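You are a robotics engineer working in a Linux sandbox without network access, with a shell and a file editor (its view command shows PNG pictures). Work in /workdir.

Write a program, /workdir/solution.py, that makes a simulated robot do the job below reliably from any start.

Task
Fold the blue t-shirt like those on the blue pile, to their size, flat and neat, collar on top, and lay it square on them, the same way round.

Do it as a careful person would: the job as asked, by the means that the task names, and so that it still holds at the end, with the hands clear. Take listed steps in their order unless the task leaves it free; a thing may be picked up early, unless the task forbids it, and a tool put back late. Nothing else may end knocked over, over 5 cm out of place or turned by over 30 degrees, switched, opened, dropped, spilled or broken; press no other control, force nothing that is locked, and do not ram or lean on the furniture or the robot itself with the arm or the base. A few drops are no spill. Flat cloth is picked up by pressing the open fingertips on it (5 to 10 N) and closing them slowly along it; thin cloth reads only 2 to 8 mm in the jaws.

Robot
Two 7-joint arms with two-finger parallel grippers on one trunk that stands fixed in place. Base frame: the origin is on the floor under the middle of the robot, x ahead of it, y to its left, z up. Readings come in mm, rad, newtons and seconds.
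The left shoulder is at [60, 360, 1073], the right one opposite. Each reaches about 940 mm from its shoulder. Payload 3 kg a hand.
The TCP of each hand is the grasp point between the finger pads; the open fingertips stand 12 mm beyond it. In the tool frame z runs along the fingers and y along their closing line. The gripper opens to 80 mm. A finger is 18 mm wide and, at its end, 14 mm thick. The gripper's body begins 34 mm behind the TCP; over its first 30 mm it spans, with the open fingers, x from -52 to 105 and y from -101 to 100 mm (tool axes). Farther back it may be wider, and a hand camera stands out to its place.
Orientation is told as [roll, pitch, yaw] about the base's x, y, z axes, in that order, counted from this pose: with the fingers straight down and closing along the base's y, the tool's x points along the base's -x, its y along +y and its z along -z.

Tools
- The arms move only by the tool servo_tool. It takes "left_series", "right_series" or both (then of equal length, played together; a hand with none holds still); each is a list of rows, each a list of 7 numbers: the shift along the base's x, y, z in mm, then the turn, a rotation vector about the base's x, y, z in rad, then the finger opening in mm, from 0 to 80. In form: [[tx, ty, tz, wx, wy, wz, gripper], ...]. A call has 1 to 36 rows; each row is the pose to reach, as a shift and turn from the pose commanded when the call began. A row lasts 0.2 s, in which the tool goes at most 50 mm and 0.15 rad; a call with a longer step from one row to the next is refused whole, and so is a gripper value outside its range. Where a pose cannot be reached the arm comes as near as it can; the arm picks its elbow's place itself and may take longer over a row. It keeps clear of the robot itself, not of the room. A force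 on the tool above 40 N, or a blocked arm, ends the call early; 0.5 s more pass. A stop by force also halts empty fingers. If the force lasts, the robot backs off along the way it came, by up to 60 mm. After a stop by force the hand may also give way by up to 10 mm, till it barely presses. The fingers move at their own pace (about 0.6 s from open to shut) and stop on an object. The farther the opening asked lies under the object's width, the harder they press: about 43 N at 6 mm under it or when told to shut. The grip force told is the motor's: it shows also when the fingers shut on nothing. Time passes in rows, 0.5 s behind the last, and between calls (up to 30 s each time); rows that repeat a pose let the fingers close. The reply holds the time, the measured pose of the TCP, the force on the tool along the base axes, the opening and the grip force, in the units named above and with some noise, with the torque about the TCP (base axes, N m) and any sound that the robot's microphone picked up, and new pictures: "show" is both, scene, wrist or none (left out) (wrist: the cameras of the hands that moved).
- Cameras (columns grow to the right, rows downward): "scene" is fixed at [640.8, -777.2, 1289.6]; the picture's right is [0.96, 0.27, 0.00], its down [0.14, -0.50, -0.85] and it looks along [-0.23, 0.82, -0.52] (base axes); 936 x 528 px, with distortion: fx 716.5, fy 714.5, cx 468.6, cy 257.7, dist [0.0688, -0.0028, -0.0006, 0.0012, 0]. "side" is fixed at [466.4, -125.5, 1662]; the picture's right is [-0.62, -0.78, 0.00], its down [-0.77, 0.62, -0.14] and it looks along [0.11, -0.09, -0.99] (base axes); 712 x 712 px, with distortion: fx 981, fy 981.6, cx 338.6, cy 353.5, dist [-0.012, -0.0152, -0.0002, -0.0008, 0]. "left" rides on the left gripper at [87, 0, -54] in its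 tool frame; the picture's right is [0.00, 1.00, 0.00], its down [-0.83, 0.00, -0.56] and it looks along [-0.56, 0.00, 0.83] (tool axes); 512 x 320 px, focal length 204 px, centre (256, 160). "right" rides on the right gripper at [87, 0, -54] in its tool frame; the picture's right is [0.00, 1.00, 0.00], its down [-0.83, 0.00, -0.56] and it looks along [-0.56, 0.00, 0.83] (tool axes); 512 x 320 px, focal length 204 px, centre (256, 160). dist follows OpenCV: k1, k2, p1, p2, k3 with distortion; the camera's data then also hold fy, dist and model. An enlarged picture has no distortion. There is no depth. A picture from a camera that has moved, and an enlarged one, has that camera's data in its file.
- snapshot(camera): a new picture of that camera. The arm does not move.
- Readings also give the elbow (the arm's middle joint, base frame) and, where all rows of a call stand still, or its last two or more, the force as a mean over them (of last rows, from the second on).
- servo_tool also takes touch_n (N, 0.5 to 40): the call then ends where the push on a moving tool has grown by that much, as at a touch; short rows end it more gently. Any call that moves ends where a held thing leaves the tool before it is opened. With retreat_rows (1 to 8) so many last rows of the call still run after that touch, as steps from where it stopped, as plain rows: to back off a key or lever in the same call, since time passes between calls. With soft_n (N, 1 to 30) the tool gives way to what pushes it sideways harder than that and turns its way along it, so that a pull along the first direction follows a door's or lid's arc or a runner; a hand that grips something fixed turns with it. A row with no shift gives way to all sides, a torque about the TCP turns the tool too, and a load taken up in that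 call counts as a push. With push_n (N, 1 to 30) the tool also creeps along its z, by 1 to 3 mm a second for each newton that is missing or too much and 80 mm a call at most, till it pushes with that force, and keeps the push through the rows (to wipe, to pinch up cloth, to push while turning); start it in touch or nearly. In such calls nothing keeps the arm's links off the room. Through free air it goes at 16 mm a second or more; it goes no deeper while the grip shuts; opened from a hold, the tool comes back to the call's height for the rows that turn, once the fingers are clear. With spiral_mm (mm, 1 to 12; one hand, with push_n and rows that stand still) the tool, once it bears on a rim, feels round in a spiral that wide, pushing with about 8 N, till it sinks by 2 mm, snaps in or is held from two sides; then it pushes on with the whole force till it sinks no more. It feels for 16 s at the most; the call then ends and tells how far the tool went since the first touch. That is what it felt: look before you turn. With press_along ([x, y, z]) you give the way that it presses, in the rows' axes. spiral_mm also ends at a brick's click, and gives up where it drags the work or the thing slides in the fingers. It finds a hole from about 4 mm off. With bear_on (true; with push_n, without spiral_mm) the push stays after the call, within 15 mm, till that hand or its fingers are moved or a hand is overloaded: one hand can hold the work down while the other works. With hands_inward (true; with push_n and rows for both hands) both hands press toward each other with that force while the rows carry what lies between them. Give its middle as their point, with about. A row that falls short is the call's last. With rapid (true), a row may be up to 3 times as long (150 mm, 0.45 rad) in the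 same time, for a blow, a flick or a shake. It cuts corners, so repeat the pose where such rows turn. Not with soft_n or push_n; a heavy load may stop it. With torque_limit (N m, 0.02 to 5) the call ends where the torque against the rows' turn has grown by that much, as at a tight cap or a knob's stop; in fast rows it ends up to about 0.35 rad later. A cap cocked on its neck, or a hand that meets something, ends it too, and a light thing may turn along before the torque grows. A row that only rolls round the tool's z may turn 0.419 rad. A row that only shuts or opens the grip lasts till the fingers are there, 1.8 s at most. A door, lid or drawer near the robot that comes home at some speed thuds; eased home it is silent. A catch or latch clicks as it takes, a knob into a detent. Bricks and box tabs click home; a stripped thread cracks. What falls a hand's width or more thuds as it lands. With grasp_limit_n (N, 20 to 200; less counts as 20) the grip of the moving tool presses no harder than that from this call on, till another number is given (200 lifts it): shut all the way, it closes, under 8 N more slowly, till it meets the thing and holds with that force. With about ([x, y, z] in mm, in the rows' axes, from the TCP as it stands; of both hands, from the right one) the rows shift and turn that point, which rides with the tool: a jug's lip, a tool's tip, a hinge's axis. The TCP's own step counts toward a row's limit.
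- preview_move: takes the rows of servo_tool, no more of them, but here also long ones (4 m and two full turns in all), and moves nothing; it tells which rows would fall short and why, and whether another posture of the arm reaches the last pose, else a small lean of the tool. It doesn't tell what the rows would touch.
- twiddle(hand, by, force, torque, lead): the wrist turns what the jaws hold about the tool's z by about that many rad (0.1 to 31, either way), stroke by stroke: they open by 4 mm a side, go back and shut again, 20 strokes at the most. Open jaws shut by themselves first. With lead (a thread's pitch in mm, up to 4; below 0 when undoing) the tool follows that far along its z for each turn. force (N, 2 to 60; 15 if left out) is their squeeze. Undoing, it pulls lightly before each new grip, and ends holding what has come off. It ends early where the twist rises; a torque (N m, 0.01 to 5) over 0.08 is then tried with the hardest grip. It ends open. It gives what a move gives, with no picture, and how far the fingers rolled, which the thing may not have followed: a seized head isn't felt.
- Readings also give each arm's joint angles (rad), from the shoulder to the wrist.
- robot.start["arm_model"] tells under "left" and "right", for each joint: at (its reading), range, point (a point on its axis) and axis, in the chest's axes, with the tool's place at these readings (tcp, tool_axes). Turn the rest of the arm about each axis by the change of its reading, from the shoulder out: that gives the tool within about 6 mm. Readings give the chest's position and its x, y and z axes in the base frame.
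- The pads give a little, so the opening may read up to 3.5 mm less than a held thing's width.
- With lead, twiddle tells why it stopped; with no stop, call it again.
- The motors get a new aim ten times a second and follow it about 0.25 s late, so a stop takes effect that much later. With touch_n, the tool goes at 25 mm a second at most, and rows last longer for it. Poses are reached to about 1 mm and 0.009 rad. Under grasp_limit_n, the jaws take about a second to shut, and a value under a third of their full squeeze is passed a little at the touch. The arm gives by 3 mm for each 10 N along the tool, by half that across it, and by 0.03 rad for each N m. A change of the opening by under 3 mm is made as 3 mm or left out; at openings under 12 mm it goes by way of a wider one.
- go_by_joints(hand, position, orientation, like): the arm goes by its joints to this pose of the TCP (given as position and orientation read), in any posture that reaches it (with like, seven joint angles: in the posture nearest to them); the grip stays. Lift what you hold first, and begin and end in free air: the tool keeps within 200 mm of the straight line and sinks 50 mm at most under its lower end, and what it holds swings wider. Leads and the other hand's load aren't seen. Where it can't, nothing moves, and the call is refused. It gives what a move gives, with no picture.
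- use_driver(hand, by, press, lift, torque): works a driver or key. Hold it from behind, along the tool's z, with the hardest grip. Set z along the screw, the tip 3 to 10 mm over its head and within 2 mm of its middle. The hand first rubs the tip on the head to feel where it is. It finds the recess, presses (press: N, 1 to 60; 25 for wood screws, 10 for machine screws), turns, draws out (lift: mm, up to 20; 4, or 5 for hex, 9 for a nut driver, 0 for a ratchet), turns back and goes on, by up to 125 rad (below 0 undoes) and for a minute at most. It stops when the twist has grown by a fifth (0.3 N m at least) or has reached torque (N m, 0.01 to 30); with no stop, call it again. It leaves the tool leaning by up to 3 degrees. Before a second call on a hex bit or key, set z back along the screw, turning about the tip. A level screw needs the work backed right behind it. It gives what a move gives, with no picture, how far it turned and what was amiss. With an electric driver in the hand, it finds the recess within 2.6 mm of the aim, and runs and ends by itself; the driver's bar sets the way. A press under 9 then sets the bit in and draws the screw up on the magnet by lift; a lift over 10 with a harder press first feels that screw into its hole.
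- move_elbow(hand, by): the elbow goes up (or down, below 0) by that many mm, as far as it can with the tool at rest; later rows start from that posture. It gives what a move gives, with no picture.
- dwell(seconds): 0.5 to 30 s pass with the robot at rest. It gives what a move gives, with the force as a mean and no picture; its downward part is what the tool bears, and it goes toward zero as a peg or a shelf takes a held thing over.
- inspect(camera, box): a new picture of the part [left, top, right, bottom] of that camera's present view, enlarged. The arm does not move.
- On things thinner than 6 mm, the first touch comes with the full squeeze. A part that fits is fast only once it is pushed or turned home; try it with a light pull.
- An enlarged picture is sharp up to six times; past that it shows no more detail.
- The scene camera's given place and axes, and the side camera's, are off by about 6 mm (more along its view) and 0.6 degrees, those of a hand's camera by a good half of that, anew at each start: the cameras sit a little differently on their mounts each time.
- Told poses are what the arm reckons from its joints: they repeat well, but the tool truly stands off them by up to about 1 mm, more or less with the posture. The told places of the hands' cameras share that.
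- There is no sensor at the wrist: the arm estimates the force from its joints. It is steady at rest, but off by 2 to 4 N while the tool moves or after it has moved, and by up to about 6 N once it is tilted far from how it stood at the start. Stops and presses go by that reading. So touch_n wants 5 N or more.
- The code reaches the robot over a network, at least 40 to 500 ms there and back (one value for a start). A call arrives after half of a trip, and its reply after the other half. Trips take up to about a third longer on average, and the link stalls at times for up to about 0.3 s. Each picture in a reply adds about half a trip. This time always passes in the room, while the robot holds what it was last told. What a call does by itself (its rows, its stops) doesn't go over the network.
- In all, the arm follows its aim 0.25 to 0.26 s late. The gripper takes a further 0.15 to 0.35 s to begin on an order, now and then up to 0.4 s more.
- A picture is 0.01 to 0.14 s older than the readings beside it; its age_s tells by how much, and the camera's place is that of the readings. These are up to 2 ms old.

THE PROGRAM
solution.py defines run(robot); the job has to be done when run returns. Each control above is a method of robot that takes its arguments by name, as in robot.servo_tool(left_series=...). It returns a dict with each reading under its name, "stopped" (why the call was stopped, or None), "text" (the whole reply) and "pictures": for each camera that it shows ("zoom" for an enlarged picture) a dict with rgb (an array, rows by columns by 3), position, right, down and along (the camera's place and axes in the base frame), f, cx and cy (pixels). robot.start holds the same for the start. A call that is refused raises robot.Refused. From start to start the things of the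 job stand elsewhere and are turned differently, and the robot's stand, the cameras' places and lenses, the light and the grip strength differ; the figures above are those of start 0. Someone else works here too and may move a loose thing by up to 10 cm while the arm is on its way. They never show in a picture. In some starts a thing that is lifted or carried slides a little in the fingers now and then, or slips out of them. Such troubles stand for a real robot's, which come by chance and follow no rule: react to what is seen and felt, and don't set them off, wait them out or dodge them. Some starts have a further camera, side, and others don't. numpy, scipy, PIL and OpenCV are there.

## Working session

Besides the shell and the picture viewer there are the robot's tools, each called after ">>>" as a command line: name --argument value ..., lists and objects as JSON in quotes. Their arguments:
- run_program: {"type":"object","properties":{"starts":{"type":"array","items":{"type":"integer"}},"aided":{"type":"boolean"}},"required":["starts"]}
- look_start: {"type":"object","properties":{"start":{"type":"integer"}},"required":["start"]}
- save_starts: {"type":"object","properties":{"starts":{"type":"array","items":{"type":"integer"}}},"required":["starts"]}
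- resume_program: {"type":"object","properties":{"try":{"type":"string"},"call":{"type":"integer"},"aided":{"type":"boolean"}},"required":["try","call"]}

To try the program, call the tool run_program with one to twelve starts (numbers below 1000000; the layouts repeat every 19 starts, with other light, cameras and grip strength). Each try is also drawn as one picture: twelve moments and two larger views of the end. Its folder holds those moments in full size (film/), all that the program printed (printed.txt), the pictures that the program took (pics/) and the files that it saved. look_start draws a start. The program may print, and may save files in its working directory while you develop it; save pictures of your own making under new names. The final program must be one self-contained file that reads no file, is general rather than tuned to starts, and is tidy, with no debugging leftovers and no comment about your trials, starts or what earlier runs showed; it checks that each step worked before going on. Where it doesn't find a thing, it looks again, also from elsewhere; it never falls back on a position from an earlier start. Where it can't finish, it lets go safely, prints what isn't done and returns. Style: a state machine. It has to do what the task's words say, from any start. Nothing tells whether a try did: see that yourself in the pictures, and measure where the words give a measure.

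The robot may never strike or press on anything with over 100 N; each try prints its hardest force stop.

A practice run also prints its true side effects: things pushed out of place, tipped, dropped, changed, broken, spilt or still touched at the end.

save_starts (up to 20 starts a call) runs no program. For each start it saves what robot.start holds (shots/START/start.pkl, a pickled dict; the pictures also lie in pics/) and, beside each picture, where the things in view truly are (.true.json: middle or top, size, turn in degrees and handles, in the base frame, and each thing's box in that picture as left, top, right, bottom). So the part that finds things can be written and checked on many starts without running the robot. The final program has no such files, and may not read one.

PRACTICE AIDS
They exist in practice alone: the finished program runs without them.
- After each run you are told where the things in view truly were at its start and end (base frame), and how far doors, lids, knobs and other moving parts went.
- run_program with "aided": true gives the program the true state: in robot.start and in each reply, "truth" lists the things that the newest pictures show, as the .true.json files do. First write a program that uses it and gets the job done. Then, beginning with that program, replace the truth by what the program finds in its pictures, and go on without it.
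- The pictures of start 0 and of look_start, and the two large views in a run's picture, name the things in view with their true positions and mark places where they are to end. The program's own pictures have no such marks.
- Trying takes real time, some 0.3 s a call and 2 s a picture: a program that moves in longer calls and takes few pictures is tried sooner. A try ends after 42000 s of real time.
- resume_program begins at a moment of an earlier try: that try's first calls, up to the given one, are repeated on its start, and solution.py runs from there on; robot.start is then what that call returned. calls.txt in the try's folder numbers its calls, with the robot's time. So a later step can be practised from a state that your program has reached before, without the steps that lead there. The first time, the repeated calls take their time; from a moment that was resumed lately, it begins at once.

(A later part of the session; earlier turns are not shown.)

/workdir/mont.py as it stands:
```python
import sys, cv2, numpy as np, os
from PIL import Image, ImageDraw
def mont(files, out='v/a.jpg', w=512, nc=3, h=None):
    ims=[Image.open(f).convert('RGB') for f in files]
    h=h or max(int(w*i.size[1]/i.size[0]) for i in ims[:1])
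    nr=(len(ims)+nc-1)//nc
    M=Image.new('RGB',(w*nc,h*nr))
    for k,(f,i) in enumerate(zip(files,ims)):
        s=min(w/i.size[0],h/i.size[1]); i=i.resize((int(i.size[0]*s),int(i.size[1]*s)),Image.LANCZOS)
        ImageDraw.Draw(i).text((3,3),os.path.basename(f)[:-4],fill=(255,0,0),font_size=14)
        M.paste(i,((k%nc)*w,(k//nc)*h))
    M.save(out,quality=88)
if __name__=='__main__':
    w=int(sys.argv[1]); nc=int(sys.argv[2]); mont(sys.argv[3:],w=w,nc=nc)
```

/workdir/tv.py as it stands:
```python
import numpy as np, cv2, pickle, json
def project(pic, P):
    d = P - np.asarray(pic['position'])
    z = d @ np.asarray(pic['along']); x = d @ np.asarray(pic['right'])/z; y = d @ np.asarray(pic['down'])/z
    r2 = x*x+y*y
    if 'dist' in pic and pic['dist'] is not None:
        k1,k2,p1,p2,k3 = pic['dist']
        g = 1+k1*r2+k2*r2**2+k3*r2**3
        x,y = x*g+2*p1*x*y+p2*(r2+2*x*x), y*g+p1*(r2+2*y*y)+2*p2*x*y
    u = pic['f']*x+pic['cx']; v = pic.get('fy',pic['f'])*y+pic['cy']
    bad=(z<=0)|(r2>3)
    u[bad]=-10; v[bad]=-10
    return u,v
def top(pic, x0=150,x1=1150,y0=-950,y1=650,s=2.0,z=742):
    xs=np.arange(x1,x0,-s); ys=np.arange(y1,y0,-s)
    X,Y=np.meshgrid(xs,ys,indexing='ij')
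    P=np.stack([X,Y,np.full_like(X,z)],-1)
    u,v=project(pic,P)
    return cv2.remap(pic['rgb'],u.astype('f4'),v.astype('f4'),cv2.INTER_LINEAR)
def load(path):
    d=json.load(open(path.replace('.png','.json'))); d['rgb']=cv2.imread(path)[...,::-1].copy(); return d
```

```bash
cd /workdir; ls runs; for d in runs/00[5-9]* runs/01*; do echo $d $(grep -E '^1[0-9]{9}' $d/printed.txt) $(grep -o '^.*\] end' $d/printed.txt); done; cut -c1-600 runs/005*/printed.txt
```

```text
002_start1
003_start8
004_start8
005_start1
005_start13
005_start17
005_start4
005_start7
005_start8
runs/005_start1 1798849249.787962 1798849344.2458274 [94 real, 38.5 sim] end
runs/005_start13 1798849250.0328646 1798849269.1859374 [19 real, 33.8 sim] end
runs/005_start17 1798849248.904953 1798849287.3650246 [38 real, 32.8 sim] end
runs/005_start4 1798849250.1245465 1798849284.3421886 [34 real, 27.9 sim] end
runs/005_start7 1798849248.9458234 1798849266.7470467 [18 real, 31.7 sim] end
runs/005_start8 1798849249.8941193 1798849336.9614375 [87 real, 31.3 sim] end
runs/01*
1798849249.787962
[1 real, 2.8 sim] a [0.302, -0.452, -0.145, 2.585, -0.07, 1.004, 0.211] [2.0, 390.9, 1393.1] | L [449.6, 299.8, 1050.3] 80.0 [-1.2, -0.6, -0.4] R [567.9, -89.1, 1299.9] 80.0 [-0.7, -0.5, 0.9] 
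      ["left joints allow a turn about the tool's z of: [4.712, -2.793]", "right joints allow a turn about the tool's z of: [1.571, -4.189]"]
[3 real, 5.8 sim] look [1.199, -1.48, -0.869, 3.033, -1.246, 0.934, 0.756] [6.2, 672.1, 1154.8] | L [354.1, 199.5, 1090.7] 67.0 [-0.8, -1.3, -0.3] R [568.1, -89.6, 1300.0] 80.0 [0.4, 0.5, 2.0] 
      ["left hand out of reach, approached as far as the arm can: row 8 (row 8: the arm would meet the robot's body; short by 16.0 mm and 0.105 rad)", "left joints allow a turn about the tool's z of: [0.0, -1.222]"]
[4 real, 7.3 sim] pre [1.197, -1.478, -0.867, 3.033, -1.246, 0.932, 0.757] [6.0, 671.1, 1155.0] | L [354.0, 199.6, 1090.7] 60.0 [-0.8, -1.2, -0.2] R [568.1, -89.5, 1299.9] 80.0 [0.5, 0.6, 1.9] 
      ["left hand out of reach, approached as far as the arm can: row 1 (row 1: the arm would meet the robot's body; short by 33.0 mm and 0.122 rad)", "left joints allow a turn about the tool's z of: [0.0, -1.222]"]
[5 real, 11.8 sim] grasp [2.505, -0.738, -1.667, 2.182, -1.635, 0.634, 1.36] [284.0, 423.9, 1301.0] | L [515.2, -71.6, 1027.9] 0.0 [-1.8, -0.2, 0.8] R [567.6, -89.4, 1299.9] 80.0 [-0.2, 1.4, 1.4] 
      ["left joints allow a turn about the tool's z of: [4.887, -0.698]"]
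[7 real, 14.8 sim] a [1.424, -1.065, -1.075, 2.508, -0.883, 1.417, 0.866] [94.1, 624.9, 1261.0] | L [449.5, 300.4, 1050.1] 80.0 [0.6, 0.7, 0.5] R [399.9, -399.9, 1100.4] 80.0 [0.0, 0.8, 0.7] 
      ["left joints allow a turn about the tool's z of: [4.712, -1.745]", "right joints allow a turn about the tool's z of: [3.142, -4.538]"]
1.57 650 ['every row is in reach']
1.57 700 ['every row is in reach']
1.57 750 ['left hand would fall short: row 1 (row 1: the arm is stretched; short by 25.0 mm and 0.035 rad; no clear posture reaches the last pose from here; it does with the tool turned by [-0.297, -0.436, 0.0] rad about the base axes)']
1.57 800 ['left hand would fall short: row 1 (row 1: the arm is stretched; short by 72.0 mm and 0.07 rad; no clear posture reaches the last pose from here)']
1.57 850 ['left hand would fall short: row 1 (row 1: the arm is stretched; short by 118.0 mm and 0.105 rad; no clear posture reaches the last pose from here)']
1.3 650 ['every row is in reach']
1.3 700 ['every row is in reach']
1.3 750 ['every row is in reach']
1.3 800 ['left hand would fall short: row 1 (row 1: the arm is stretched; short by 15.0 mm and 0.017 rad; no clear posture reaches the last pose from here)']
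1.3 850 ['left hand would fall short: row 1 (row 1: the arm is stretched; short by 66.0 mm and 0.07 rad; no clear posture reaches the last pose from here)']
1.05 650 ['every row is in reach']
1.05 700 ['every row is in reach']
1.05 750 ['every row is in reach']
1.05 800 ['every row is in reach']
1.05 850 ['left hand would fall short: row 1 (row 1: the arm is stretched; short by 21.0 mm and 0.017 rad; no clear posture reaches the last pose from here)']
0.8 650 ['every row is in reach']
0.8 700 ['every row is in reach']
0.8 750 ['every row is in reach']
0.8 800 ['every row is in reach']
0.8 850 ['every row is in reach']
dict_keys(['stopped', 'text', 'every row is in reach', 'truth', 'pictures'])
[94 real, 38.5 sim] end | L [449.6, 300.2, 1050.4] 80.0 [0.0, 0.4, -0.9] R [567.9, -100.7, 799.7] 80.0 [0.0, 0.0, 0.6] 
1798849344.2458274
1798849250.0328646
[1 real, 2.9 sim] a [0.204, -0.449, -0.051, 2.587, -0.024, 1.0, 0.173] [-0.9, 377.1, 1393.0] | L [449.4, 299.8, 1049.7] 80.1 [0.7, -0.5, -0.2] R [567.4, -89.4, 1299.5] 80.1 [-2.6, -0.3, 0.1] 
      ["left joints allow a turn about the tool's z of: [4.712, -2.793]", "right joints allow a turn about the tool's z of: [1.571, -4.189]"]
[3 real, 5.8 sim] look [-0.489, -1.723, 0.855, 3.035, 1.527, 1.407, -0.918] [-194.0, 155.2, 1078.9] | L [348.6, 193.3, 1094.5] 67.1 [0.6, -1.4, -0.2] R [567.3, -89.0, 1299.6] 80.1 [-0.6, 0.1, 1.4] 
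      ['left hand out of reach, approached as far as the arm can: row 8 (row 8: joint 2, 4 at its end (1 is at the shoulder); short by 6.0 mm and 0.035 rad)', "left joints allow a turn about the tool's z of: [2.618, -2.967]"]
[4 real, 8.1 sim] pre [-0.538, -1.204, 1.466, 2.738, 2.859, 0.862, -1.747] [-148.8, 140.1, 1194.9] | L [433.3, 27.6, 1039.1] 60.1 [0.7, -0.7, -0.6] R [567.7, -89.5, 1299.5] 80.1 [-0.6, 0.7, -0.1] 
      ['left hand out of reach, approached as far as the arm can: row 6 (row 6: joint 5 at its end (1 is at the shoulder); short by 38.0 mm and 0.122 rad)', "left joints allow a turn about the tool's z of: [2.094, -4.014]"]
[4 real, 9.0 sim] grasp [-0.611, -1.265, 1.511, 2.672, 2.852, 0.874, -1.672] [-138.2, 121.0, 1172.9] | L [448.5, 11.6, 1037.3] 60.1 [0.1, -0.4, -0.4] R [567.3, -89.2, 1299.6] 80.1 [-1.2, 0.2, 0.4] 
      ['left hand out of reach, approached as far as the arm can: row 1 (row 1: joint 5 at its end (1 is at the shoulder); short by 10.0 mm and 0.0 rad)', "left joints allow a turn about the tool's z of: [2.269, -4.014]"]
[6 real, 12.3 sim] a [-0.988, -0.881, 1.007, 2.532, 0.75, 1.278, -0.457] [-1.2, 141.1, 1307.9] | L [449.3, 300.2, 1049.6] 80.1 [-0.4, -0.7, -0.8] R [400.4, -399.6, 1099.9] 80.1 [-1.1, -0.1, 1.1] 
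      ["left joints allow a turn about the tool's z of: [3.665, -2.793]", "right joints allow a turn about the tool's z of: [3.142, -4.538]"]
1.57 650 ['every row is in reach']
1.57 700 ['every row is in reach']
1.57 750 ['left hand would fall short: row 1 (row 1: the arm is stretched; short by 28.0 mm and 0.035 rad; no clear posture reaches the last pose from here; it does with the tool turned by [-0.297, -0.436, 0.0] rad about the base axes)']
1.57 800 ['left hand would fall short: row 1 (row 1: the arm is stretched; short by 74.0 mm and 0.087 rad; no clear posture reaches the last pose from here)']
1.57 850 ['left hand would fall short: row 1 (row 1: the arm is stretched; short by 121.0 mm and 0.105 rad; no clear posture reaches the last pose from here)']
1.3 650 ['every row is in reach']
1.3 700 ['every row is in reach']
1.3 750 ['every row is in reach']
1.3 800 ['left hand would fall short: row 1 (row 1: the arm is stretched; short by 18.0 mm and 0.017 rad; no clear posture reaches the last pose from here)']
1.3 850 ['left hand would fall short: row 1 (row 1: the arm is stretched; short by 68.0 mm and 0.07 rad; no clear posture reaches the last pose from here)']
1.05 650 ['every row is in reach']
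1.05 700 ['every row is in reach']
1.05 750 ['every row is in reach']
1.05 800 ['every row is in reach']
1.05 850 ['left hand would fall short: row 1 (row 1: the arm is stretched; short by 23.0 mm and 0.035 rad; no clear posture reaches the last pose from here)']
0.8 650 ['every row is in reach']
0.8 700 ['every row is in reach']
0.8 750 ['every row is in reach']
0.8 800 ['every row is in reach']
0.8 850 ['every row is in reach']
dict_keys(['stopped', 'text', 'every row is in reach', 'truth', 'pictures'])
[19 real, 33.8 sim] end | L [450.1, 300.0, 1049.6] 80.1 [-0.8, -0.5, 0.4] R [568.1, -101.1, 799.4] 80.1 [-0.1, 0.7, -0.9] 
1798849269.1859374
1798849248.904953
[1 real, 2.9 sim] a [0.122, -0.447, 0.03, 2.587, 0.014, 1.0, 0.141] [-1.9, 365.0, 1394.1] | L [450.0, 299.6, 1049.9] 80.0 [-1.3, 1.9, 0.7] R [568.1, -90.2, 1299.4] 80.0 [-0.5, -0.4, 0.1] 
      ["left joints allow a turn about the tool's z of: [4.712, -2.793]", "right joints allow a turn about the tool's z of: [1.571, -4.189]"]
[2 real, 5.8 sim] look [-0.489, -1.724, 0.853, 3.033, 1.524, 1.407, -0.913] [-194.1, 154.0, 1078.0] | L [348.6, 192.4, 1095.3] 67.2 [-3.1, 2.9, 3.3] R [568.2, -89.8, 1299.4] 80.0 [0.7, -0.2, -0.4] 
      ['left hand out of reach, approached as far as the arm can: row 8 (row 8: joint 2, 4 at its end (1 is at the shoulder); short by 6.0 mm and 0.035 rad)', "left joints allow a turn about the tool's z of: [2.618, -2.967]"]
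[4 real, 8.2 sim] pre [-0.529, -1.159, 1.452, 2.738, 2.861, 0.846, -1.796] [-144.9, 145.0, 1208.0] | L [432.5, 28.5, 1038.5] 60.0 [-3.4, 1.4, -0.2] R [568.0, -89.7, 1299.6] 80.0 [-0.3, 0.7, -0.5] 
      ['left hand out of reach, approached as far as the arm can: row 6 (row 6: joint 5 at its end (1 is at the shoulder); short by 37.0 mm and 0.122 rad)', "left joints allow a turn about the tool's z of: [2.094, -4.014]"]
[4 real, 9.1 sim] grasp [-0.611, -1.251, 1.511, 2.674, 2.866, 0.871, -1.698] [-136.9, 121.0, 1177.0] | L [448.8, 12.3, 1036.4] 60.0 [-4.3, 2.5, 1.8] R [568.1, -89.6, 1300.0] 80.0 [0.8, 0.7, -0.8] 
      ['left hand out of reach, approached as far as the arm can: row 1 (row 1: joint 5 at its end (1 is at the shoulder); short by 10.0 mm and 0.0 rad)', "left joints allow a turn about the tool's z of: [2.094, -4.014]"]
[6 real, 12.2 sim] a [-0.983, -0.862, 1.002, 2.527, 0.735, 1.278, -0.445] [1.1, 146.1, 1311.9] | L [449.7, 300.3, 1049.4] 80.0 [-1.4, 1.3, 3.4] R [399.8, -399.5, 1099.9] 80.0 [0.5, 1.6, 0.2] 
      ["left joints allow a turn about the tool's z of: [3.665, -2.793]", "right joints allow a turn about the tool's z of: [3.142, -4.538]"]
1.57 650 ['every row is in reach']
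1.57 700 ['every row is in reach']
1.57 750 ['left hand would fall short: row 1 (row 1: the arm is stretched; short by 25.0 mm and 0.035 rad; no clear posture reaches the last pose from here; it does with the tool turned by [-0.297, -0.436, 0.0] rad about the base axes)']
1.57 800 ['left hand would fall short: row 1 (row 1: the arm is stretched; short by 72.0 mm and 0.087 rad; no clear posture reaches the last pose from here)']
1.57 850 ['left hand would fall short: row 1 (row 1: the arm is stretched; short by 118.0 mm and 0.105 rad; no clear posture reaches the last pose from here)']
1.3 650 ['every row is in reach']
1.3 700 ['every row is in reach']
1.3 750 ['every row is in reach']
1.3 800 ['left hand would fall short: row 1 (row 1: the arm is stretched; short by 15.0 mm and 0.017 rad; no clear posture reaches the last pose from here; it does with the tool turned by [-0.279, -0.436, 0.0] rad about the base axes)']
1.3 850 ['left hand would fall short: row 1 (row 1: the arm is stretched; short by 66.0 mm and 0.07 rad; no clear posture reaches the last pose from here)']
1.05 650 ['every row is in reach']
1.05 700 ['every row is in reach']
1.05 750 ['every row is in reach']
1.05 800 ['every row is in reach']
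1.05 850 ['left hand would fall short: row 1 (row 1: the arm is stretched; short by 21.0 mm and 0.017 rad; no clear posture reaches the last pose from here)']
0.8 650 ['every row is in reach']
0.8 700 ['every row is in reach']
0.8 750 ['every row is in reach']
0.8 800 ['every row is in reach']
0.8 850 ['every row is in reach']
dict_keys(['stopped', 'text', 'every row is in reach', 'truth', 'pictures'])
[38 real, 32.8 sim] end | L [449.2, 299.8, 1049.9] 80.0 [0.0, 0.1, 1.8] R [568.3, -98.9, 799.4] 80.0 [0.1, -1.0, 0.2] 
1798849287.3650246
1798849250.1245465
[1 real, 2.6 sim] a [0.25, -0.45, -0.093, 2.585, -0.045, 1.004, 0.192] [0.0, 382.9, 1392.9] | L [449.5, 298.9, 1050.2] 80.1 [0.9, 0.8, -0.9] R [568.0, -89.4, 1300.6] 80.1 [-0.1, -1.2, -0.1] 
      ["left joints allow a turn about the tool's z of: [4.712, -2.793]", "right joints allow a turn about the tool's z of: [1.571, -4.189]"]
[3 real, 6.1 sim] look [-0.492, -1.716, 0.848, 3.033, 1.517, 1.408, -0.915] [-193.0, 153.9, 1081.9] | L [348.5, 194.5, 1094.4] 65.0 [0.3, 1.8, 1.0] R [568.0, -89.5, 1300.1] 80.1 [-1.8, -0.7, -0.2] 
      ['left hand out of reach, approached as far as the arm can: row 8 (row 8: joint 2, 4 at its end (1 is at the shoulder); short by 8.0 mm and 0.052 rad)', "left joints allow a turn about the tool's z of: [2.618, -2.967]"]
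[4 real, 8.3 sim] pre [-0.538, -1.244, 1.478, 2.744, 2.861, 0.864, -1.707] [-152.9, 137.8, 1181.1] | L [433.0, 29.5, 1039.3] 60.1 [1.6, 0.6, 0.1] R [568.0, -89.5, 1300.1] 80.1 [-1.3, -0.5, 0.2] 
      ['left hand out of reach, approached as far as the arm can: row 6 (row 6: joint 5 at its end (1 is at the shoulder); short by 39.0 mm and 0.122 rad)', "left joints allow a turn about the tool's z of: [2.094, -4.014]"]
[4 real, 9.1 sim] grasp [-0.609, -1.286, 1.517, 2.676, 2.857, 0.871, -1.651] [-141.0, 120.0, 1166.1] | L [448.2, 13.2, 1036.4] 60.1 [1.1, -1.0, 2.1] R [567.8, -89.1, 1300.2] 80.1 [-1.2, -0.1, 0.5] 
      ['left hand out of reach, approached as far as the arm can: row 1 (row 1: joint 5 at its end (1 is at the shoulder); short by 10.0 mm and 0.0 rad)', "left joints allow a turn about the tool's z of: [2.269, -3.84]"]
[6 real, 12.1 sim] a [-1.0, -0.887, 1.014, 2.525, 0.757, 1.292, -0.471] [2.2, 139.0, 1306.9] | L [449.9, 299.9, 1050.2] 80.1 [0.0, -2.5, -0.3] R [399.5, -399.9, 1099.7] 80.1 [-1.5, 0.9, -0.2] 
      ["left joints allow a turn about the tool's z of: [3.665, -2.793]", "right joints allow a turn about the tool's z of: [3.142, -4.538]"]
1.57 650 ['every row is in reach']
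1.57 700 ['every row is in reach']
1.57 750 ['left hand would fall short: row 1 (row 1: the arm is stretched; short by 25.0 mm and 0.017 rad; no clear posture reaches the last pose from here; it does with the tool turned by [-0.297, -0.436, 0.0] rad about the base axes)']
1.57 800 ['left hand would fall short: row 1 (row 1: the arm is stretched; short by 72.0 mm and 0.07 rad; no clear posture reaches the last pose from here)']
1.57 850 ['left hand would fall short: row 1 (row 1: the arm is stretched; short by 119.0 mm and 0.105 rad; no clear posture reaches the last pose from here)']
1.3 650 ['every row is in reach']
1.3 700 ['every row is in reach']
1.3 750 ['every row is in reach']
1.3 800 ['left hand would fall short: row 1 (row 1: the arm is stretched; short by 16.0 mm and 0.017 rad; no clear posture reaches the last pose from here; it does with the tool turned by [-0.279, -0.454, 0.0] rad about the base axes)']
1.3 850 ['left hand would fall short: row 1 (row 1: the arm is stretched; short by 66.0 mm and 0.07 rad; no clear posture reaches the last pose from here)']
1.05 650 ['every row is in reach']
1.05 700 ['every row is in reach']
1.05 750 ['every row is in reach']
1.05 800 ['every row is in reach']
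1.05 850 ['left hand would fall short: row 1 (row 1: the arm is stretched; short by 22.0 mm and 0.035 rad; no clear posture reaches the last pose from here)']
0.8 650 ['every row is in reach']
0.8 700 ['every row is in reach']
0.8 750 ['every row is in reach']
0.8 800 ['every row is in reach']
0.8 850 ['every row is in reach']
dict_keys(['stopped', 'text', 'every row is in reach', 'truth', 'pictures'])
[34 real, 27.9 sim] end | L [450.4, 299.3, 1049.8] 80.1 [-0.3, 2.7, 0.7] R [568.2, -100.4, 799.3] 80.1 [-0.8, -1.1, -1.1] 
1798849284.3421886
1798849248.9458234
[1 real, 3.1 sim] a [0.265, -0.449, -0.108, 2.585, -0.054, 1.002, 0.197] [1.1, 385.0, 1392.9] | L [450.1, 299.9, 1049.8] 79.9 [0.9, -1.1, 0.9] R [567.5, -89.9, 1299.8] 79.9 [-0.4, -0.4, -0.8] 
      ["left joints allow a turn about the tool's z of: [4.712, -2.793]", "right joints allow a turn about the tool's z of: [1.571, -4.189]"]
[3 real, 6.4 sim] look [-0.487, -1.717, 0.852, 3.03, 1.515, 1.403, -0.911] [-194.1, 155.1, 1081.1] | L [348.7, 193.1, 1094.9] 65.0 [0.3, 0.4, 0.2] R [567.9, -89.6, 1299.8] 79.9 [-0.9, 0.0, -0.5] 
      ['left hand out of reach, approached as far as the arm can: row 8 (row 8: joint 2, 4 at its end (1 is at the shoulder); short by 7.0 mm and 0.035 rad)', "left joints allow a turn about the tool's z of: [2.618, -2.967]"]
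[4 real, 8.7 sim] pre [-0.531, -1.192, 1.457, 2.745, 2.861, 0.86, -1.761] [-149.0, 142.9, 1197.8] | L [432.1, 29.3, 1039.7] 60.1 [-1.1, -0.9, -1.5] R [568.0, -89.6, 1299.7] 79.9 [0.2, -0.1, -0.9] 
      ['left hand out of reach, approached as far as the arm can: row 6 (row 6: joint 5 at its end (1 is at the shoulder); short by 39.0 mm and 0.122 rad)', "left joints allow a turn about the tool's z of: [2.094, -4.014]"]
[4 real, 9.6 sim] grasp [-0.593, -1.112, 1.47, 2.67, 2.855, 0.834, -1.827] [-125.9, 135.9, 1220.2] | L [446.9, 13.7, 1037.6] 60.1 [-0.7, -0.9, -2.6] R [567.5, -89.4, 1300.3] 79.9 [0.3, -1.0, 0.2] 
      ['left hand out of reach, approached as far as the arm can: row 1 (row 1: joint 5 at its end (1 is at the shoulder); short by 11.0 mm and 0.0 rad)', "left joints allow a turn about the tool's z of: [2.094, -4.014]"]
[6 real, 12.7 sim] a [-0.878, -0.763, 0.935, 2.541, 0.637, 1.197, -0.375] [-6.2, 176.9, 1335.1] | L [450.2, 299.6, 1049.5] 79.9 [-0.4, 0.4, 0.6] R [400.2, -400.1, 1099.5] 79.9 [0.3, -0.2, -0.2] 
      ["left joints allow a turn about the tool's z of: [3.665, -2.793]", "right joints allow a turn about the tool's z of: [3.142, -4.538]"]
1.57 650 ['every row is in reach']
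1.57 700 ['every row is in reach']
1.57 750 ['left hand would fall short: row 1 (row 1: the arm is stretched; short by 25.0 mm and 0.035 rad; no clear posture reaches the last pose from here; it does with the tool turned by [-0.297, -0.436, 0.0] rad about the base axes)']
1.57 800 ['left hand would fall short: row 1 (row 1: the arm is stretched; short by 71.0 mm and 0.07 rad; no clear posture reaches the last pose from here)']
1.57 850 ['left hand would fall short: row 1 (row 1: the arm is stretched; short by 118.0 mm and 0.105 rad; no clear posture reaches the last pose from here)']
1.3 650 ['every row is in reach']
1.3 700 ['every row is in reach']
1.3 750 ['every row is in reach']
1.3 800 ['left hand would fall short: row 1 (row 1: the arm is stretched; short by 13.0 mm and 0.017 rad; no clear posture reaches the last pose from here; it does with the tool turned by [-0.279, -0.454, 0.0] rad about the base axes)']
1.3 850 ['left hand would fall short: row 1 (row 1: the arm is stretched; short by 65.0 mm and 0.07 rad; no clear posture reaches the last pose from here)']
1.05 650 ['every row is in reach']
1.05 700 ['every row is in reach']
1.05 750 ['every row is in reach']
1.05 800 ['every row is in reach']
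1.05 850 ['left hand would fall short: row 1 (row 1: the arm is stretched; short by 20.0 mm and 0.017 rad; no clear posture reaches the last pose from here)']
0.8 650 ['every row is in reach']
0.8 700 ['every row is in reach']
0.8 750 ['every row is in reach']
0.8 800 ['every row is in reach']
0.8 850 ['every row is in reach']
dict_keys(['stopped', 'text', 'every row is in reach', 'truth', 'pictures'])
[18 real, 31.7 sim] end | L [450.1, 299.9, 1049.3] 79.9 [1.1, 1.3, -0.4] R [568.8, -100.2, 799.8] 79.9 [0.4, -0.5, -0.4] 
1798849266.7470467
1798849249.8941193
[1 real, 2.8 sim] a [0.124, -0.445, 0.028, 2.583, 0.014, 1.004, 0.143] [-1.0, 364.9, 1394.1] | L [450.1, 299.5, 1049.8] 80.1 [0.4, -0.9, -0.9] R [568.5, -90.4, 1300.2] 80.1 [0.5, 0.8, -0.3] 
      ["left joints allow a turn about the tool's z of: [4.712, -2.793]", "right joints allow a turn about the tool's z of: [1.571, -4.189]"]
[2 real, 5.6 sim] look [-0.49, -1.723, 0.853, 3.035, 1.522, 1.407, -0.911] [-194.0, 154.1, 1078.9] | L [348.6, 194.1, 1094.5] 67.1 [-3.9, -2.9, -0.6] R [568.0, -90.1, 1300.6] 80.1 [0.1, 1.3, -0.8] 
      ['left hand out of reach, approached as far as the arm can: row 8 (row 8: joint 2, 4 at its end (1 is at the shoulder); short by 8.0 mm and 0.052 rad)', "left joints allow a turn about the tool's z of: [2.618, -2.967]"]
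[4 real, 8.0 sim] pre [-0.532, -1.166, 1.452, 2.737, 2.855, 0.85, -1.787] [-144.9, 144.1, 1205.9] | L [433.2, 28.7, 1039.2] 60.1 [-4.6, -4.9, -0.4] R [568.3, -90.6, 1300.5] 80.1 [0.6, 0.9, -1.2] 
      ['left hand out of reach, approached as far as the arm can: row 6 (row 6: joint 5 at its end (1 is at the shoulder); short by 38.0 mm and 0.122 rad)', "left joints allow a turn about the tool's z of: [2.094, -4.014]"]
[4 real, 8.8 sim] grasp [-0.597, -1.117, 1.477, 2.669, 2.866, 0.834, -1.834] [-126.1, 133.9, 1218.9] | L [447.5, 13.2, 1036.4] 60.1 [-5.1, -4.8, -0.7] R [567.9, -90.2, 1300.7] 80.1 [0.7, 0.8, -1.4] 
      ['left hand out of reach, approached as far as the arm can: row 1 (row 1: joint 5 at its end (1 is at the shoulder); short by 11.0 mm and 0.0 rad)', "left joints allow a turn about the tool's z of: [2.094, -4.014]"]
[6 real, 12.7 sim] a [-0.88, -0.761, 0.934, 2.541, 0.642, 1.199, -0.365] [-4.9, 177.0, 1335.8] | L [450.3, 299.9, 1050.0] 80.1 [0.0, -0.2, -2.9] R [400.2, -399.2, 1099.8] 80.1 [1.6, 0.8, -0.6] 
      ["left joints allow a turn about the tool's z of: [3.665, -2.793]", "right joints allow a turn about the tool's z of: [3.142, -4.538]"]
1.57 650 ['every row is in reach']
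1.57 700 ['every row is in reach']
1.57 750 ['left hand would fall short: row 1 (row 1: the arm is stretched; short by 27.0 mm and 0.035 rad; no clear posture reaches the last pose from here; it does with the tool turned by [-0.297, -0.436, 0.0] rad about the base axes)']
1.57 800 ['left hand would fall short: row 1 (row 1: the arm is stretched; short by 74.0 mm and 0.087 rad; no clear posture reaches the last pose from here)']
1.57 850 ['left hand would fall short: row 1 (row 1: the arm is stretched; short by 120.0 mm and 0.105 rad; no clear posture reaches the last pose from here)']
1.3 650 ['every row is in reach']
1.3 700 ['every row is in reach']
1.3 750 ['every row is in reach']
1.3 800 ['left hand would fall short: row 1 (row 1: the arm is stretched; short by 16.0 mm and 0.017 rad; no clear posture reaches the last pose from here; it does with the tool turned by [-0.279, -0.436, 0.0] rad about the base axes)']
1.3 850 ['left hand would fall short: row 1 (row 1: the arm is stretched; short by 67.0 mm and 0.07 rad; no clear posture reaches the last pose from here)']
1.05 650 ['every row is in reach']
1.05 700 ['every row is in reach']
1.05 750 ['every row is in reach']
1.05 800 ['every row is in reach']
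1.05 850 ['left hand would fall short: row 1 (row 1: the arm is stretched; short by 22.0 mm and 0.035 rad; no clear posture reaches the last pose from here)']
0.8 650 ['every row is in reach']
0.8 700 ['every row is in reach']
0.8 750 ['every row is in reach']
0.8 800 ['every row is in reach']
0.8 850 ['every row is in reach']
dict_keys(['stopped', 'text', 'every row is in reach', 'truth', 'pictures'])
[87 real, 31.3 sim] end | L [450.0, 299.8, 1050.2] 80.1 [-0.3, -0.9, -1.5] R [568.3, -100.2, 800.6] 80.1 [0.8, 1.1, -0.8] 
1798849336.9614375grep: runs/01*/printed.txt: No such file or directory
grep: runs/01*/printed.txt: No such file or directory
```

```bash
cd /workdir
cat > dev/base.py <<'E'
import time, math, json
import numpy as np, cv2
from scipy import ndimage as ndi
from scipy.spatial.transform import Rotation as Rot
R0 = np.diag([-1., 1., -1.])
SH = {'left': np.array([60., 360., 1073.]), 'right': np.array([60., -360., 1073.])}
SG = {'left': -1., 'right': 1.}
TZ = 740.
def rot(v): return Rot.from_rotvec(v).as_matrix()
def unit(v): v = np.asarray(v, float); return v/np.linalg.norm(v)
def dirv(a): return np.array([np.cos(a), np.sin(a)])
def ang(v): return float(np.arctan2(v[1], v[0]))
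def wrap(a): return (a+np.pi) % (2*np.pi)-np.pi
def P3(xy, z): return np.array([xy[0], xy[1], z], float)
def LOG(*a):
    with open('log.txt', 'a') as f: print(*a, file=f)
def orient(yaw, lean):
    """lean: 2-vector, direction in which the fingertips lean, rad."""
    return rot([lean[1], -lean[0], 0]) @ rot([0, 0, yaw]) @ R0
def wrist_dist(h, p, R):
    z = R[:, 2]; c = p-207*z; v = SH[h]-c; v = v-z*(v@z)
    return np.linalg.norm(c+88*unit(v)-SH[h])
def azim(h, p): return ang(np.asarray(p)[:2]-SH[h][:2])
def pick_yaw(h, p, close, rel=None):
    """yaw whose closing line lies along angle close; nearest to rel (outward yaw relative to the arm)."""
    rel = 1.75 if rel is None else rel
    want = azim(h, p)+SG[h]*rel
    y = close-np.pi/2
    return want+((y-want+np.pi/2) % np.pi-np.pi/2)
def free_lean(h, p, yaw, lim=690):
    d = dirv(azim(h, p))
    for t in np.arange(0, 1.1, 0.05):
        if wrist_dist(h, p, orient(yaw, d*t)) < lim: break
    return d*t
def table_lean(h, p, yaw, lim=705):
    d = dirv(yaw); s = np.sign(d @ dirv(azim(h, p)))
    for t in np.arange(0, 0.61 if s < 0 else 0.26, 0.05):
        if wrist_dist(h, p, orient(yaw, s*d*t)) < lim: break
    return s*d*t
def project(pic, P):
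    d = P-np.asarray(pic['position'])
    z = d @ np.asarray(pic['along']); x = d @ np.asarray(pic['right'])/z; y = d @ np.asarray(pic['down'])/z
    u = pic['f']*x+pic['cx']; v = pic.get('fy', pic['f'])*y+pic['cy']
    return np.where(z > 0, u, -99), np.where(z > 0, v, -99)
X1, Y1, NX, NY, RES = 1100., 500., 667, 867, 1.5
def to_xy(rc): rc = np.asarray(rc, float); return np.stack([X1-rc[..., 0]*RES, Y1-rc[..., 1]*RES], -1)
def to_px(xy): xy = np.asarray(xy, float); return np.stack([(Y1-xy[..., 1])/RES, (X1-xy[..., 0])/RES], -1)
GRID = to_xy(np.stack(np.meshgrid(np.arange(NX), np.arange(NY), indexing='ij'), -1))
def topview(pics, z=743.):
    P = np.concatenate([GRID, np.full((NX, NY, 1), z)], -1); out = np.zeros((NX, NY, 3), np.uint8)
    for pic in pics:
        u, v = project(pic, P); H, W = pic['rgb'].shape[:2]
        ok = (u >= 0.5) & (u <= W-0.5) & (v >= 0.5) & (v <= H-0.5)
        out[ok] = cv2.remap(pic['rgb'], (u-.5).astype('f4'), (v-.5).astype('f4'), cv2.INTER_LINEAR)[ok]
    return out
def blue(img):
    f = cv2.GaussianBlur(img, (0, 0), 1).astype(float)+3
    return (f[..., 2]/f[..., 1] > 1.22) & (f[..., 2]/f[..., 0] > 1.45)
class Rig:
    def __init__(s, robot):
        s.robot = robot; s.r = robot.start; s.t0 = time.time(); s.n = 0
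        s.cmd = {}
        for h in SH:
            w = s.r[h+'_grip_width']; s.sync(h, 80. if w > 75 else 0. if w < 16 else w)
    def sync(s, h, grip):
        R = s.R(h); z = R[:, 2]; t = np.arccos(np.clip(-z[2], -1, 1)); lean = z[:2]/max(np.linalg.norm(z[:2]), 1e-9)*t
        M = rot([lean[1], -lean[0], 0]).T @ R @ R0; yaw = ang(M[:2, 0])
        want = azim(h, s.p(h))+SG[h]*0.78; yaw = want+wrap(yaw-want)
        s.cmd[h] = np.array([*s.p(h), yaw, *lean, grip])
    def p(s, h): return np.array(s.r[h+'_position'], float)
    def R(s, h): return Rot.from_euler('xyz', s.r[h+'_orientation']).as_matrix() @ R0
    def w(s, h): return s.r[h+'_grip_width']
    def log(s, *a):
        r = s.r
        LOG('[%.0f/%.1f]' % (time.time()-s.t0, r['time_s']), *a, '| L', np.round(r['left_position']), r['left_grip_width'], np.round(r['left_contact_force']), 'R', np.round(r['right_position']), r['right_grip_width'], np.round(r['right_contact_force']))
    def servo(s, **kw):
        s.r = s.robot.servo_tool(**kw)
        for l in s.r['text'].split('\n'):
            if 'out of reach' in l or (l.startswith('stopped') and 'as was asked' not in l) or 'sound' in l: LOG('   !!', l[:230])
        return s.r
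    def way(s, h, p=None, yaw=None, lean=None, grip=None, prev=None):
        c = (s.cmd[h] if prev is None else prev).copy()
        if p is not None: c[:3] = p
        if yaw is not None: c[3] = yaw
        if lean is not None: c[4:6] = free_lean(h, c[:3], c[3]) if isinstance(lean, str) else lean
        if grip is not None: c[6] = grip
        return c
    def path(s, paths, step=45., **kw):
        """paths: hand -> list of dicts (p, yaw, lean, grip, n)"""
        hands = list(paths); cur = {h: s.cmd[h] for h in hands}; rows = {h: [] for h in hands}
        for i in range(len(paths[hands[0]])):
            k = 1; nxt = {}
            for h in hands:
                d = dict(paths[h][i]); k = max(k, d.pop('n', 1)); st = d.pop('step', step)
                nxt[h] = s.way(h, prev=cur[h], **d); e = nxt[h]-cur[h]
                k = max(k, int(np.ceil(max(np.linalg.norm(e[:3])/st, (np.linalg.norm(e[3:6]))/0.135))))
            for h in hands: rows[h] += [cur[h]+(nxt[h]-cur[h])*j/k for j in range(1, k+1)]
            cur = nxt
        N = len(rows[hands[0]]); show = kw.pop('show', 'none')
        for i in range(0, N, 36):
            args = {}
            for h in hands:
                b = s.cmd[h]; Rb = orient(b[3], b[4:6])
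                args[h+'_series'] = [[*map(float, c[:3]-b[:3]), *map(float, Rot.from_matrix(orient(c[3], c[4:6]) @ Rb.T).as_rotvec()), float(np.clip(c[6], 0, 80))] for c in rows[h][i:i+36]]
                s.cmd[h] = rows[h][i:i+36][-1]
            s.servo(show=show if i+36 >= N else 'none', **args, **kw)
            if s.r['stopped'] or 'out of reach' in s.r['text'] or 'push_n' in kw:
                for h in hands: s.sync(h, s.cmd[h][6])
                if s.r['stopped'] or 'out of reach' in s.r['text']: return False
        return True
    def go(s, h, p=None, yaw=None, lean=None, grip=None, **kw): return s.path({h: [dict(p=p, yaw=yaw, lean=lean, grip=grip)]}, **kw)
    def truth(s, cams=('scene', 'right', 'left', 'side')):
        for c in cams:
            r = s.robot.snapshot(camera=c)
            for t in r['truth']:
                if t['name'] == 'blue t-shirt':
                    LOG('   truth', np.array(t['own_corners']+[t['neck']]).astype(int).tolist(), t['lies_open'], t['top_z'])
                    return np.array(t['own_corners']+[t['neck']])
    def park(s, h):
        p = s.cmd[h][:3]
        return [dict(p=P3(p, max(p[2], 900)), grip=80), dict(p=[380, -SG[h]*480, 1100], yaw=SG[h]*1.57, lean=(0, 0))]
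    def look(s, xy, name, h='right', z=1290.):
        yaw = SG[h]*np.pi; lean = np.array([0.6, 0]); R = orient(yaw, lean)
        p = P3(xy, z)-R @ [87, 0, -54]; c = s.cmd[h]
        s.path({h: [dict(p=P3(c, max(c[2], 930)), grip=80), dict(p=p, yaw=yaw, lean=lean)]})
        r = s.robot.snapshot(camera=h); pics = [r['pictures'][h]]
        for t in r.get('truth', []):
            if t['name'] == 'blue t-shirt':
                s.C = np.array(t['own_corners']+[t['neck']]); LOG('   truth', s.C.astype(int).tolist(), t['lies_open'], t['top_z'])
        for box in ([128, 0, 384, 160], [128, 120, 384, 280]): pics.append(s.robot.inspect(camera=h, box=box)['pictures']['zoom'])
        img = topview(pics); s.n += 1
        cv2.imwrite('top_%02d_%s.jpg' % (s.n, name), img[..., ::-1], [1, 93])
        return img
    def pinch(s, G, width=40., force=7., rows=5):
        """G: hand -> (xy, closing angle)"""
        A, B = {}, {}
        for h, (xy, close) in G.items():
            p = P3(xy, 756); yaw = pick_yaw(h, p, close); lean = table_lean(h, p, yaw)
            if wrist_dist(h, p, orient(yaw, lean)) > 705:
                yaw = pick_yaw(h, p, close, 2.2); lean = table_lean(h, p, yaw)
            A[h] = [dict(p=P3(s.cmd[h], max(s.cmd[h][2], 880))), dict(p=P3(xy, 880), yaw=yaw, lean=lean, grip=width), dict(p=P3(xy, 785))]
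            B[h] = [dict(p=P3(xy, 750), step=10)]
        s.path(A)
        for h in G:
            s.path({h: B[h]}, touch_n=5); s.log('touch', h)
        s.path({h: [dict(grip=0, n=rows), dict(n=2)] for h in G}, push_n=force); s.log('pinched')
E
cat > dev/e4.py <<'E'
def run(robot):
    g = Rig(robot)
    T = {t['name']: t for t in robot.start['truth']}
    C = np.array(T['blue t-shirt']['own_corners']); c = np.array(T['blue t-shirt']['centre'])
    yel = np.array(T['yellow cloth']['centre']); xe = yel[0]-276; yc = yel[1]+310
    var = int(abs(c[0])) % 2
    LOG('xe', xe, 'yc', yc, 'var', var)
    g.path({'left': g.park('left')})
    mid = np.array([xe+230, yc])
    g.look(mid, 'start')
    tip = C[3, :2]; d = unit(c[:2]-tip)
    h = 'right'
    for it in range(3):
        g.pinch({h: (tip+d*25, ang(d)+var*np.pi/2)})
        far = np.array([min(xe+430, 800), yc])
        p = g.cmd[h][:3]
        g.path({h: [dict(p=P3(p, 1000), lean='free'), dict(p=P3([xe+230, yc], 1200), lean='free'), dict(p=P3([xe+230, yc], 1440), lean='free')]}); g.log('hang')
        g.go('left', [xe+30, yc+400, 1130], -0.8, dirv(-1.0)*0.6); g.log('look')
        C = g.truth(('left', 'scene', 'side', 'right'))
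        L = g.p(h)[2]-C[:4, 2].min(); LOG('hang length', L)
        g.path({'left': g.park('left')})
        g.path({h: [dict(p=P3(far, TZ+L+20), lean='free'), dict(p=P3(far-[60, 0], TZ+L-20), lean='free', step=25), dict(p=P3([xe+20, yc], TZ+max(30, L-20-(far[0]-xe-80))), lean='free', step=35), dict(p=P3([xe+20, yc], 790), lean='free'), dict(grip=60), dict(n=2), dict(p=P3([xe+20, yc], 900))]}); g.log('laid')
        img = g.look(mid, 'laid')
        lab, n = ndi.label(ndi.binary_opening(blue(img), iterations=2)); px = to_px([xe+150, yc]).astype(int)
        dist = ndi.distance_transform_edt(lab == 0, return_indices=True)[1]; m = lab == lab[dist[0][px[1], px[0]], dist[1][px[1], px[0]]]
        pts = GRID[m]; tip = pts[np.argmax(pts[:, 0])]
        d = unit(pts[np.linalg.norm(pts-tip, axis=1) < 50].mean(0)-tip); LOG('tip', tip, d)
E
cat dev/base.py dev/e4.py > solution.py
```

```text
(no output)
```

>>> run_program --starts '[8,1,15,13]' --aided true

```text
start 8: the program ran to its end; ended at 107 s after 41 calls; force stops 0; side effects: none; picture: runs/006_start8/film.png
truly, at the start (base frame, mm): blue t-shirt middle [568.0, -89.0, 762.0], its own corners (two of the hem, then the upper outer ends) [[525.0, -124.0, 743.0], [571.0, -83.0, 742.0], [616.0, -141.0, 741.0], [497.0, 11.0, 742.0]], the middle of its top edge [604.0, -44.0, 742.0], 22% lying open; folded blue t-shirt middle [525.0, 198.0, 771.0], turned -86.0 degrees; folded blue t-shirt middle [537.0, 204.0, 750.0], turned -89.0 degrees; wing strut middle [690.0, 425.0, 792.0], turned -90.0 degrees; blue pilot middle [578.0, 422.0, 758.0], turned -90.0 degrees; wing strut middle [690.0, 463.0, 792.0], turned -90.0 degrees; yellow cloth middle [606.0, -417.0, 761.0], its own corners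 [[540.0, -356.0, 741.0], [494.0, -418.0, 761.0], [712.0, -494.0, 743.0], [651.0, -305.0, 743.0]], 24% lying open; wooden propeller middle [644.0, 482.0, 768.0], turned -90.0 degrees; wing strut middle [690.0, 501.0, 792.0], turned -90.0 degrees; strut block middle [668.0, 482.0, 755.0], turned -90.0 degrees; brass sleeve middle [578.0, 482.0, 762.0], turned -90.0 degrees; red pilot middle [438.0, 422.0, 758.0], turned -90.0 degrees; wing thumb nut middle [508.0, 472.0, 746.0], turned -90.0 degrees; wing strut middle [690.0, 539.0, 792.0], turned -90.0 degrees; brass sleeve middle [578.0, 532.0, 762.0], turned -90.0 degrees
truly, at the end (base frame, mm): blue t-shirt middle [551.0, -110.0, 760.0], its own corners (two of the hem, then the upper outer ends) [[605.0, -175.0, 749.0], [711.0, -159.0, 742.0], [695.0, -64.0, 744.0], [344.0, -136.0, 760.0]], the middle of its top edge [528.0, -57.0, 742.0], 33% lying open; red tail fin middle [428.0, 512.0, 768.0], turned -82.0 degrees; red pilot middle [438.0, 422.0, 758.0], turned -90.0 degrees; wing thumb nut middle [508.0, 472.0, 746.0], turned -90.0 degrees; black engine middle [403.0, 632.0, 757.0], turned -96.0 degrees; wing thumb nut middle [508.0, 532.0, 746.0], turned -90.0 degrees; brass sleeve middle [578.0, 482.0, 762.0], turned -90.0 degrees; brass sleeve middle [578.0, 532.0, 762.0], turned -90.0 degrees; blue pilot middle [578.0, 422.0, 758.0], turned -90.0 degrees; wooden propeller middle [644.0, 482.0, 768.0], turned -90.0 degrees; wing strut middle [690.0, 463.0, 792.0], turned -90.0 degrees; wing strut middle [690.0, 501.0, 792.0], turned -90.0 degrees; wing strut middle [690.0, 425.0, 792.0], turned -90.0 degrees; wing strut middle [690.0, 539.0, 792.0], turned -90.0 degrees; strut block middle [668.0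, 482.0, 755.0], turned -90.0 degrees

start 1: the program ran to its end; ended at 111 s after 41 calls; force stops 0; side effects: none; picture: runs/006_start1/film.png
truly, at the start (base frame, mm): blue t-shirt middle [570.0, -127.0, 762.0], its own corners (two of the hem, then the upper outer ends) [[517.0, -144.0, 743.0], [575.0, -122.0, 742.0], [595.0, -193.0, 741.0], [542.0, -7.0, 741.0]], the middle of its top edge [621.0, -98.0, 742.0], 22% lying open; yellow cloth middle [606.0, -517.0, 761.0], its own corners [[540.0, -456.0, 741.0], [494.0, -518.0, 761.0], [712.0, -594.0, 743.0], [651.0, -405.0, 743.0]], 24% lying open; folded blue t-shirt middle [610.0, 154.0, 771.0], turned -74.0 degrees; folded blue t-shirt middle [620.0, 165.0, 750.0], turned -76.0 degrees
truly, at the end (base frame, mm): blue t-shirt middle [554.0, -218.0, 755.0], its own corners (two of the hem, then the upper outer ends) [[500.0, -184.0, 742.0], [336.0, -199.0, 754.0], [511.0, -227.0, 741.0], [748.0, -134.0, 744.0]], the middle of its top edge [645.0, -285.0, 742.0], 51% lying open; red tail fin middle [428.0, 412.0, 768.0], turned -82.0 degrees; wing thumb nut middle [508.0, 432.0, 746.0], turned -90.0 degrees; red pilot middle [438.0, 322.0, 758.0], turned -90.0 degrees; wing thumb nut middle [508.0, 372.0, 746.0], turned -90.0 degrees; brass sleeve middle [578.0, 432.0, 762.0], turned -90.0 degrees; brass sleeve middle [578.0, 382.0, 762.0], turned -90.0 degrees; blue pilot middle [578.0, 322.0, 758.0], turned -90.0 degrees; wooden propeller middle [644.0, 382.0, 768.0], turned -90.0 degrees; wing strut middle [690.0, 401.0, 792.0], turned -90.0 degrees

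start 15: the program ran to its end; ended at 100 s after 41 calls; force stops 0; side effects: none; picture: runs/006_start15/film.png
truly, at the start (base frame, mm): blue t-shirt middle [469.0, 26.0, 762.0], its own corners (two of the hem, then the upper outer ends) [[429.0, -12.0, 743.0], [471.0, 33.0, 742.0], [520.0, -22.0, 741.0], [390.0, 121.0, 741.0]], the middle of its top edge [501.0, 74.0, 742.0], 22% lying open; folded blue t-shirt middle [473.0, 300.0, 771.0], turned -90.0 degrees; folded blue t-shirt middle [483.0, 303.0, 750.0], turned -92.0 degrees; yellow cloth middle [505.0, -317.0, 761.0], its own corners [[440.0, -256.0, 741.0], [394.0, -318.0, 761.0], [612.0, -394.0, 743.0], [551.0, -205.0, 743.0]], 24% lying open; wing strut middle [590.0, 525.0, 792.0], turned -90.0 degrees; blue pilot middle [478.0, 522.0, 758.0], turned -90.0 degrees; wing strut middle [590.0, 563.0, 792.0], turned -90.0 degrees; wooden propeller middle [544.0, 582.0, 768.0], turned -90.0 degrees; brass sleeve middle [478.0, 582.0, 762.0], turned -90.0 degrees; wing thumb nut middle [408.0, 572.0, 746.0], turned -90.0 degrees; wing strut middle [590.0, 601.0, 792.0], turned -90.0 degrees; strut block middle [568.0, 582.0, 755.0], turned -90.0 degrees
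truly, at the end (base frame, mm): blue t-shirt middle [410.0, -39.0, 754.0], its own corners (two of the hem, then the upper outer ends) [[230.0, 3.0, 773.0], [310.0, 31.0, 742.0], [613.0, -82.0, 741.0], [505.0, -120.0, 741.0]], the middle of its top edge [373.0, 10.0, 742.0], 33% lying open; red pilot middle [338.0, 522.0, 758.0], turned -90.0 degrees; blue pilot middle [478.0, 522.0, 758.0], turned -90.0 degrees; wing thumb nut middle [408.0, 572.0, 746.0], turned -90.0 degrees; brass sleeve middle [478.0, 582.0, 762.0], turned -90.0 degrees; wing strut middle [590.0, 525.0, 792.0], turned -90.0 degrees; red tail fin middle [328.0, 612.0, 768.0], turned -82.0 degrees; wooden propeller middle [544.0, 582.0, 768.0], turned -90.0 degrees; wing strut middle [590.0, 563.0, 792.0], turned -90.0 degrees; brass sleeve middle [478.0, 632.0, 762.0], turned -90.0 degrees; wing thumb nut middle [408.0, 632.0, 746.0], turned -90.0 degrees; folded blue t-shirt middle [473.0, 300.0, 771.0], turned -90.0 degrees; wing strut middle [590.0, 601.0, 792.0], turned -90.0 degrees; folded blue t-shirt middle [483.0, 303.0, 750.0], turned -92.0 degrees; strut block middle [568.0, 582.0, 755.0], turned -90.0 degrees

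start 13: the program ran to its end; ended at 119 s after 41 calls; force stops 0; side effects: none; picture: runs/006_start13/film.png
truly, at the start (base frame, mm): blue t-shirt middle [658.0, -213.0, 762.0], its own corners (two of the hem, then the upper outer ends) [[605.0, -231.0, 743.0], [662.0, -208.0, 742.0], [685.0, -278.0, 741.0], [625.0, -94.0, 742.0]], the middle of its top edge [707.0, -182.0, 742.0], 22% lying open; folded blue t-shirt middle [533.0, 159.0, 771.0], turned -83.0 degrees; folded blue t-shirt middle [545.0, 168.0, 750.0], turned -86.0 degrees; blue pilot middle [628.0, 322.0, 758.0], turned -90.0 degrees; wing strut middle [740.0, 325.0, 792.0], turned -90.0 degrees; red pilot middle [488.0, 322.0, 758.0], turned -90.0 degrees; yellow cloth middle [656.0, -517.0, 761.0], its own corners [[590.0, -456.0, 741.0], [544.0, -518.0, 761.0], [762.0, -594.0, 743.0], [701.0, -405.0, 743.0]], 24% lying open; wing strut middle [740.0, 363.0, 792.0], turned -90.0 degrees; brass sleeve middle [628.0, 382.0, 762.0], turned -90.0 degrees; wing thumb nut middle [558.0, 372.0, 746.0], turned -90.0 degrees; wooden propeller middle [694.0, 382.0, 768.0], turned -90.0 degrees; strut block middle [718.0, 382.0, 755.0], turned -90.0 degrees; wing strut middle [740.0, 401.0, 792.0], turned -90.0 degrees; brass sleeve middle [628.0, 432.0, 762.0], turned -90.0 degrees; red tail fin middle [478.0, 412.0, 768.0], turned -82.0 degrees; wing thumb nut middle [558.0, 432.0, 746.0], turned -90.0 degrees
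truly, at the end (base frame, mm): blue t-shirt middle [585.0, -196.0, 755.0], its own corners (two of the hem, then the upper outer ends) [[382.0, -246.0, 775.0], [629.0, -207.0, 786.0], [744.0, -181.0, 741.0], [554.0, -204.0, 741.0]], the middle of its top edge [725.0, -252.0, 742.0], 29% lying open; black engine middle [453.0, 532.0, 757.0], turned -96.0 degrees; red tail fin middle [478.0, 412.0, 768.0], turned -82.0 degrees; red pilot middle [488.0, 322.0, 758.0], turned -90.0 degrees; wing thumb nut middle [558.0, 432.0, 746.0], turned -90.0 degrees; wing thumb nut middle [558.0, 372.0, 746.0], turned -90.0 degrees; brass sleeve middle [628.0, 432.0, 762.0], turned -90.0 degrees; brass sleeve middle [628.0, 382.0, 762.0], turned -90.0 degrees; biplane fuselage middle [618.0, 627.0, 812.0], turned -90.0 degrees
```

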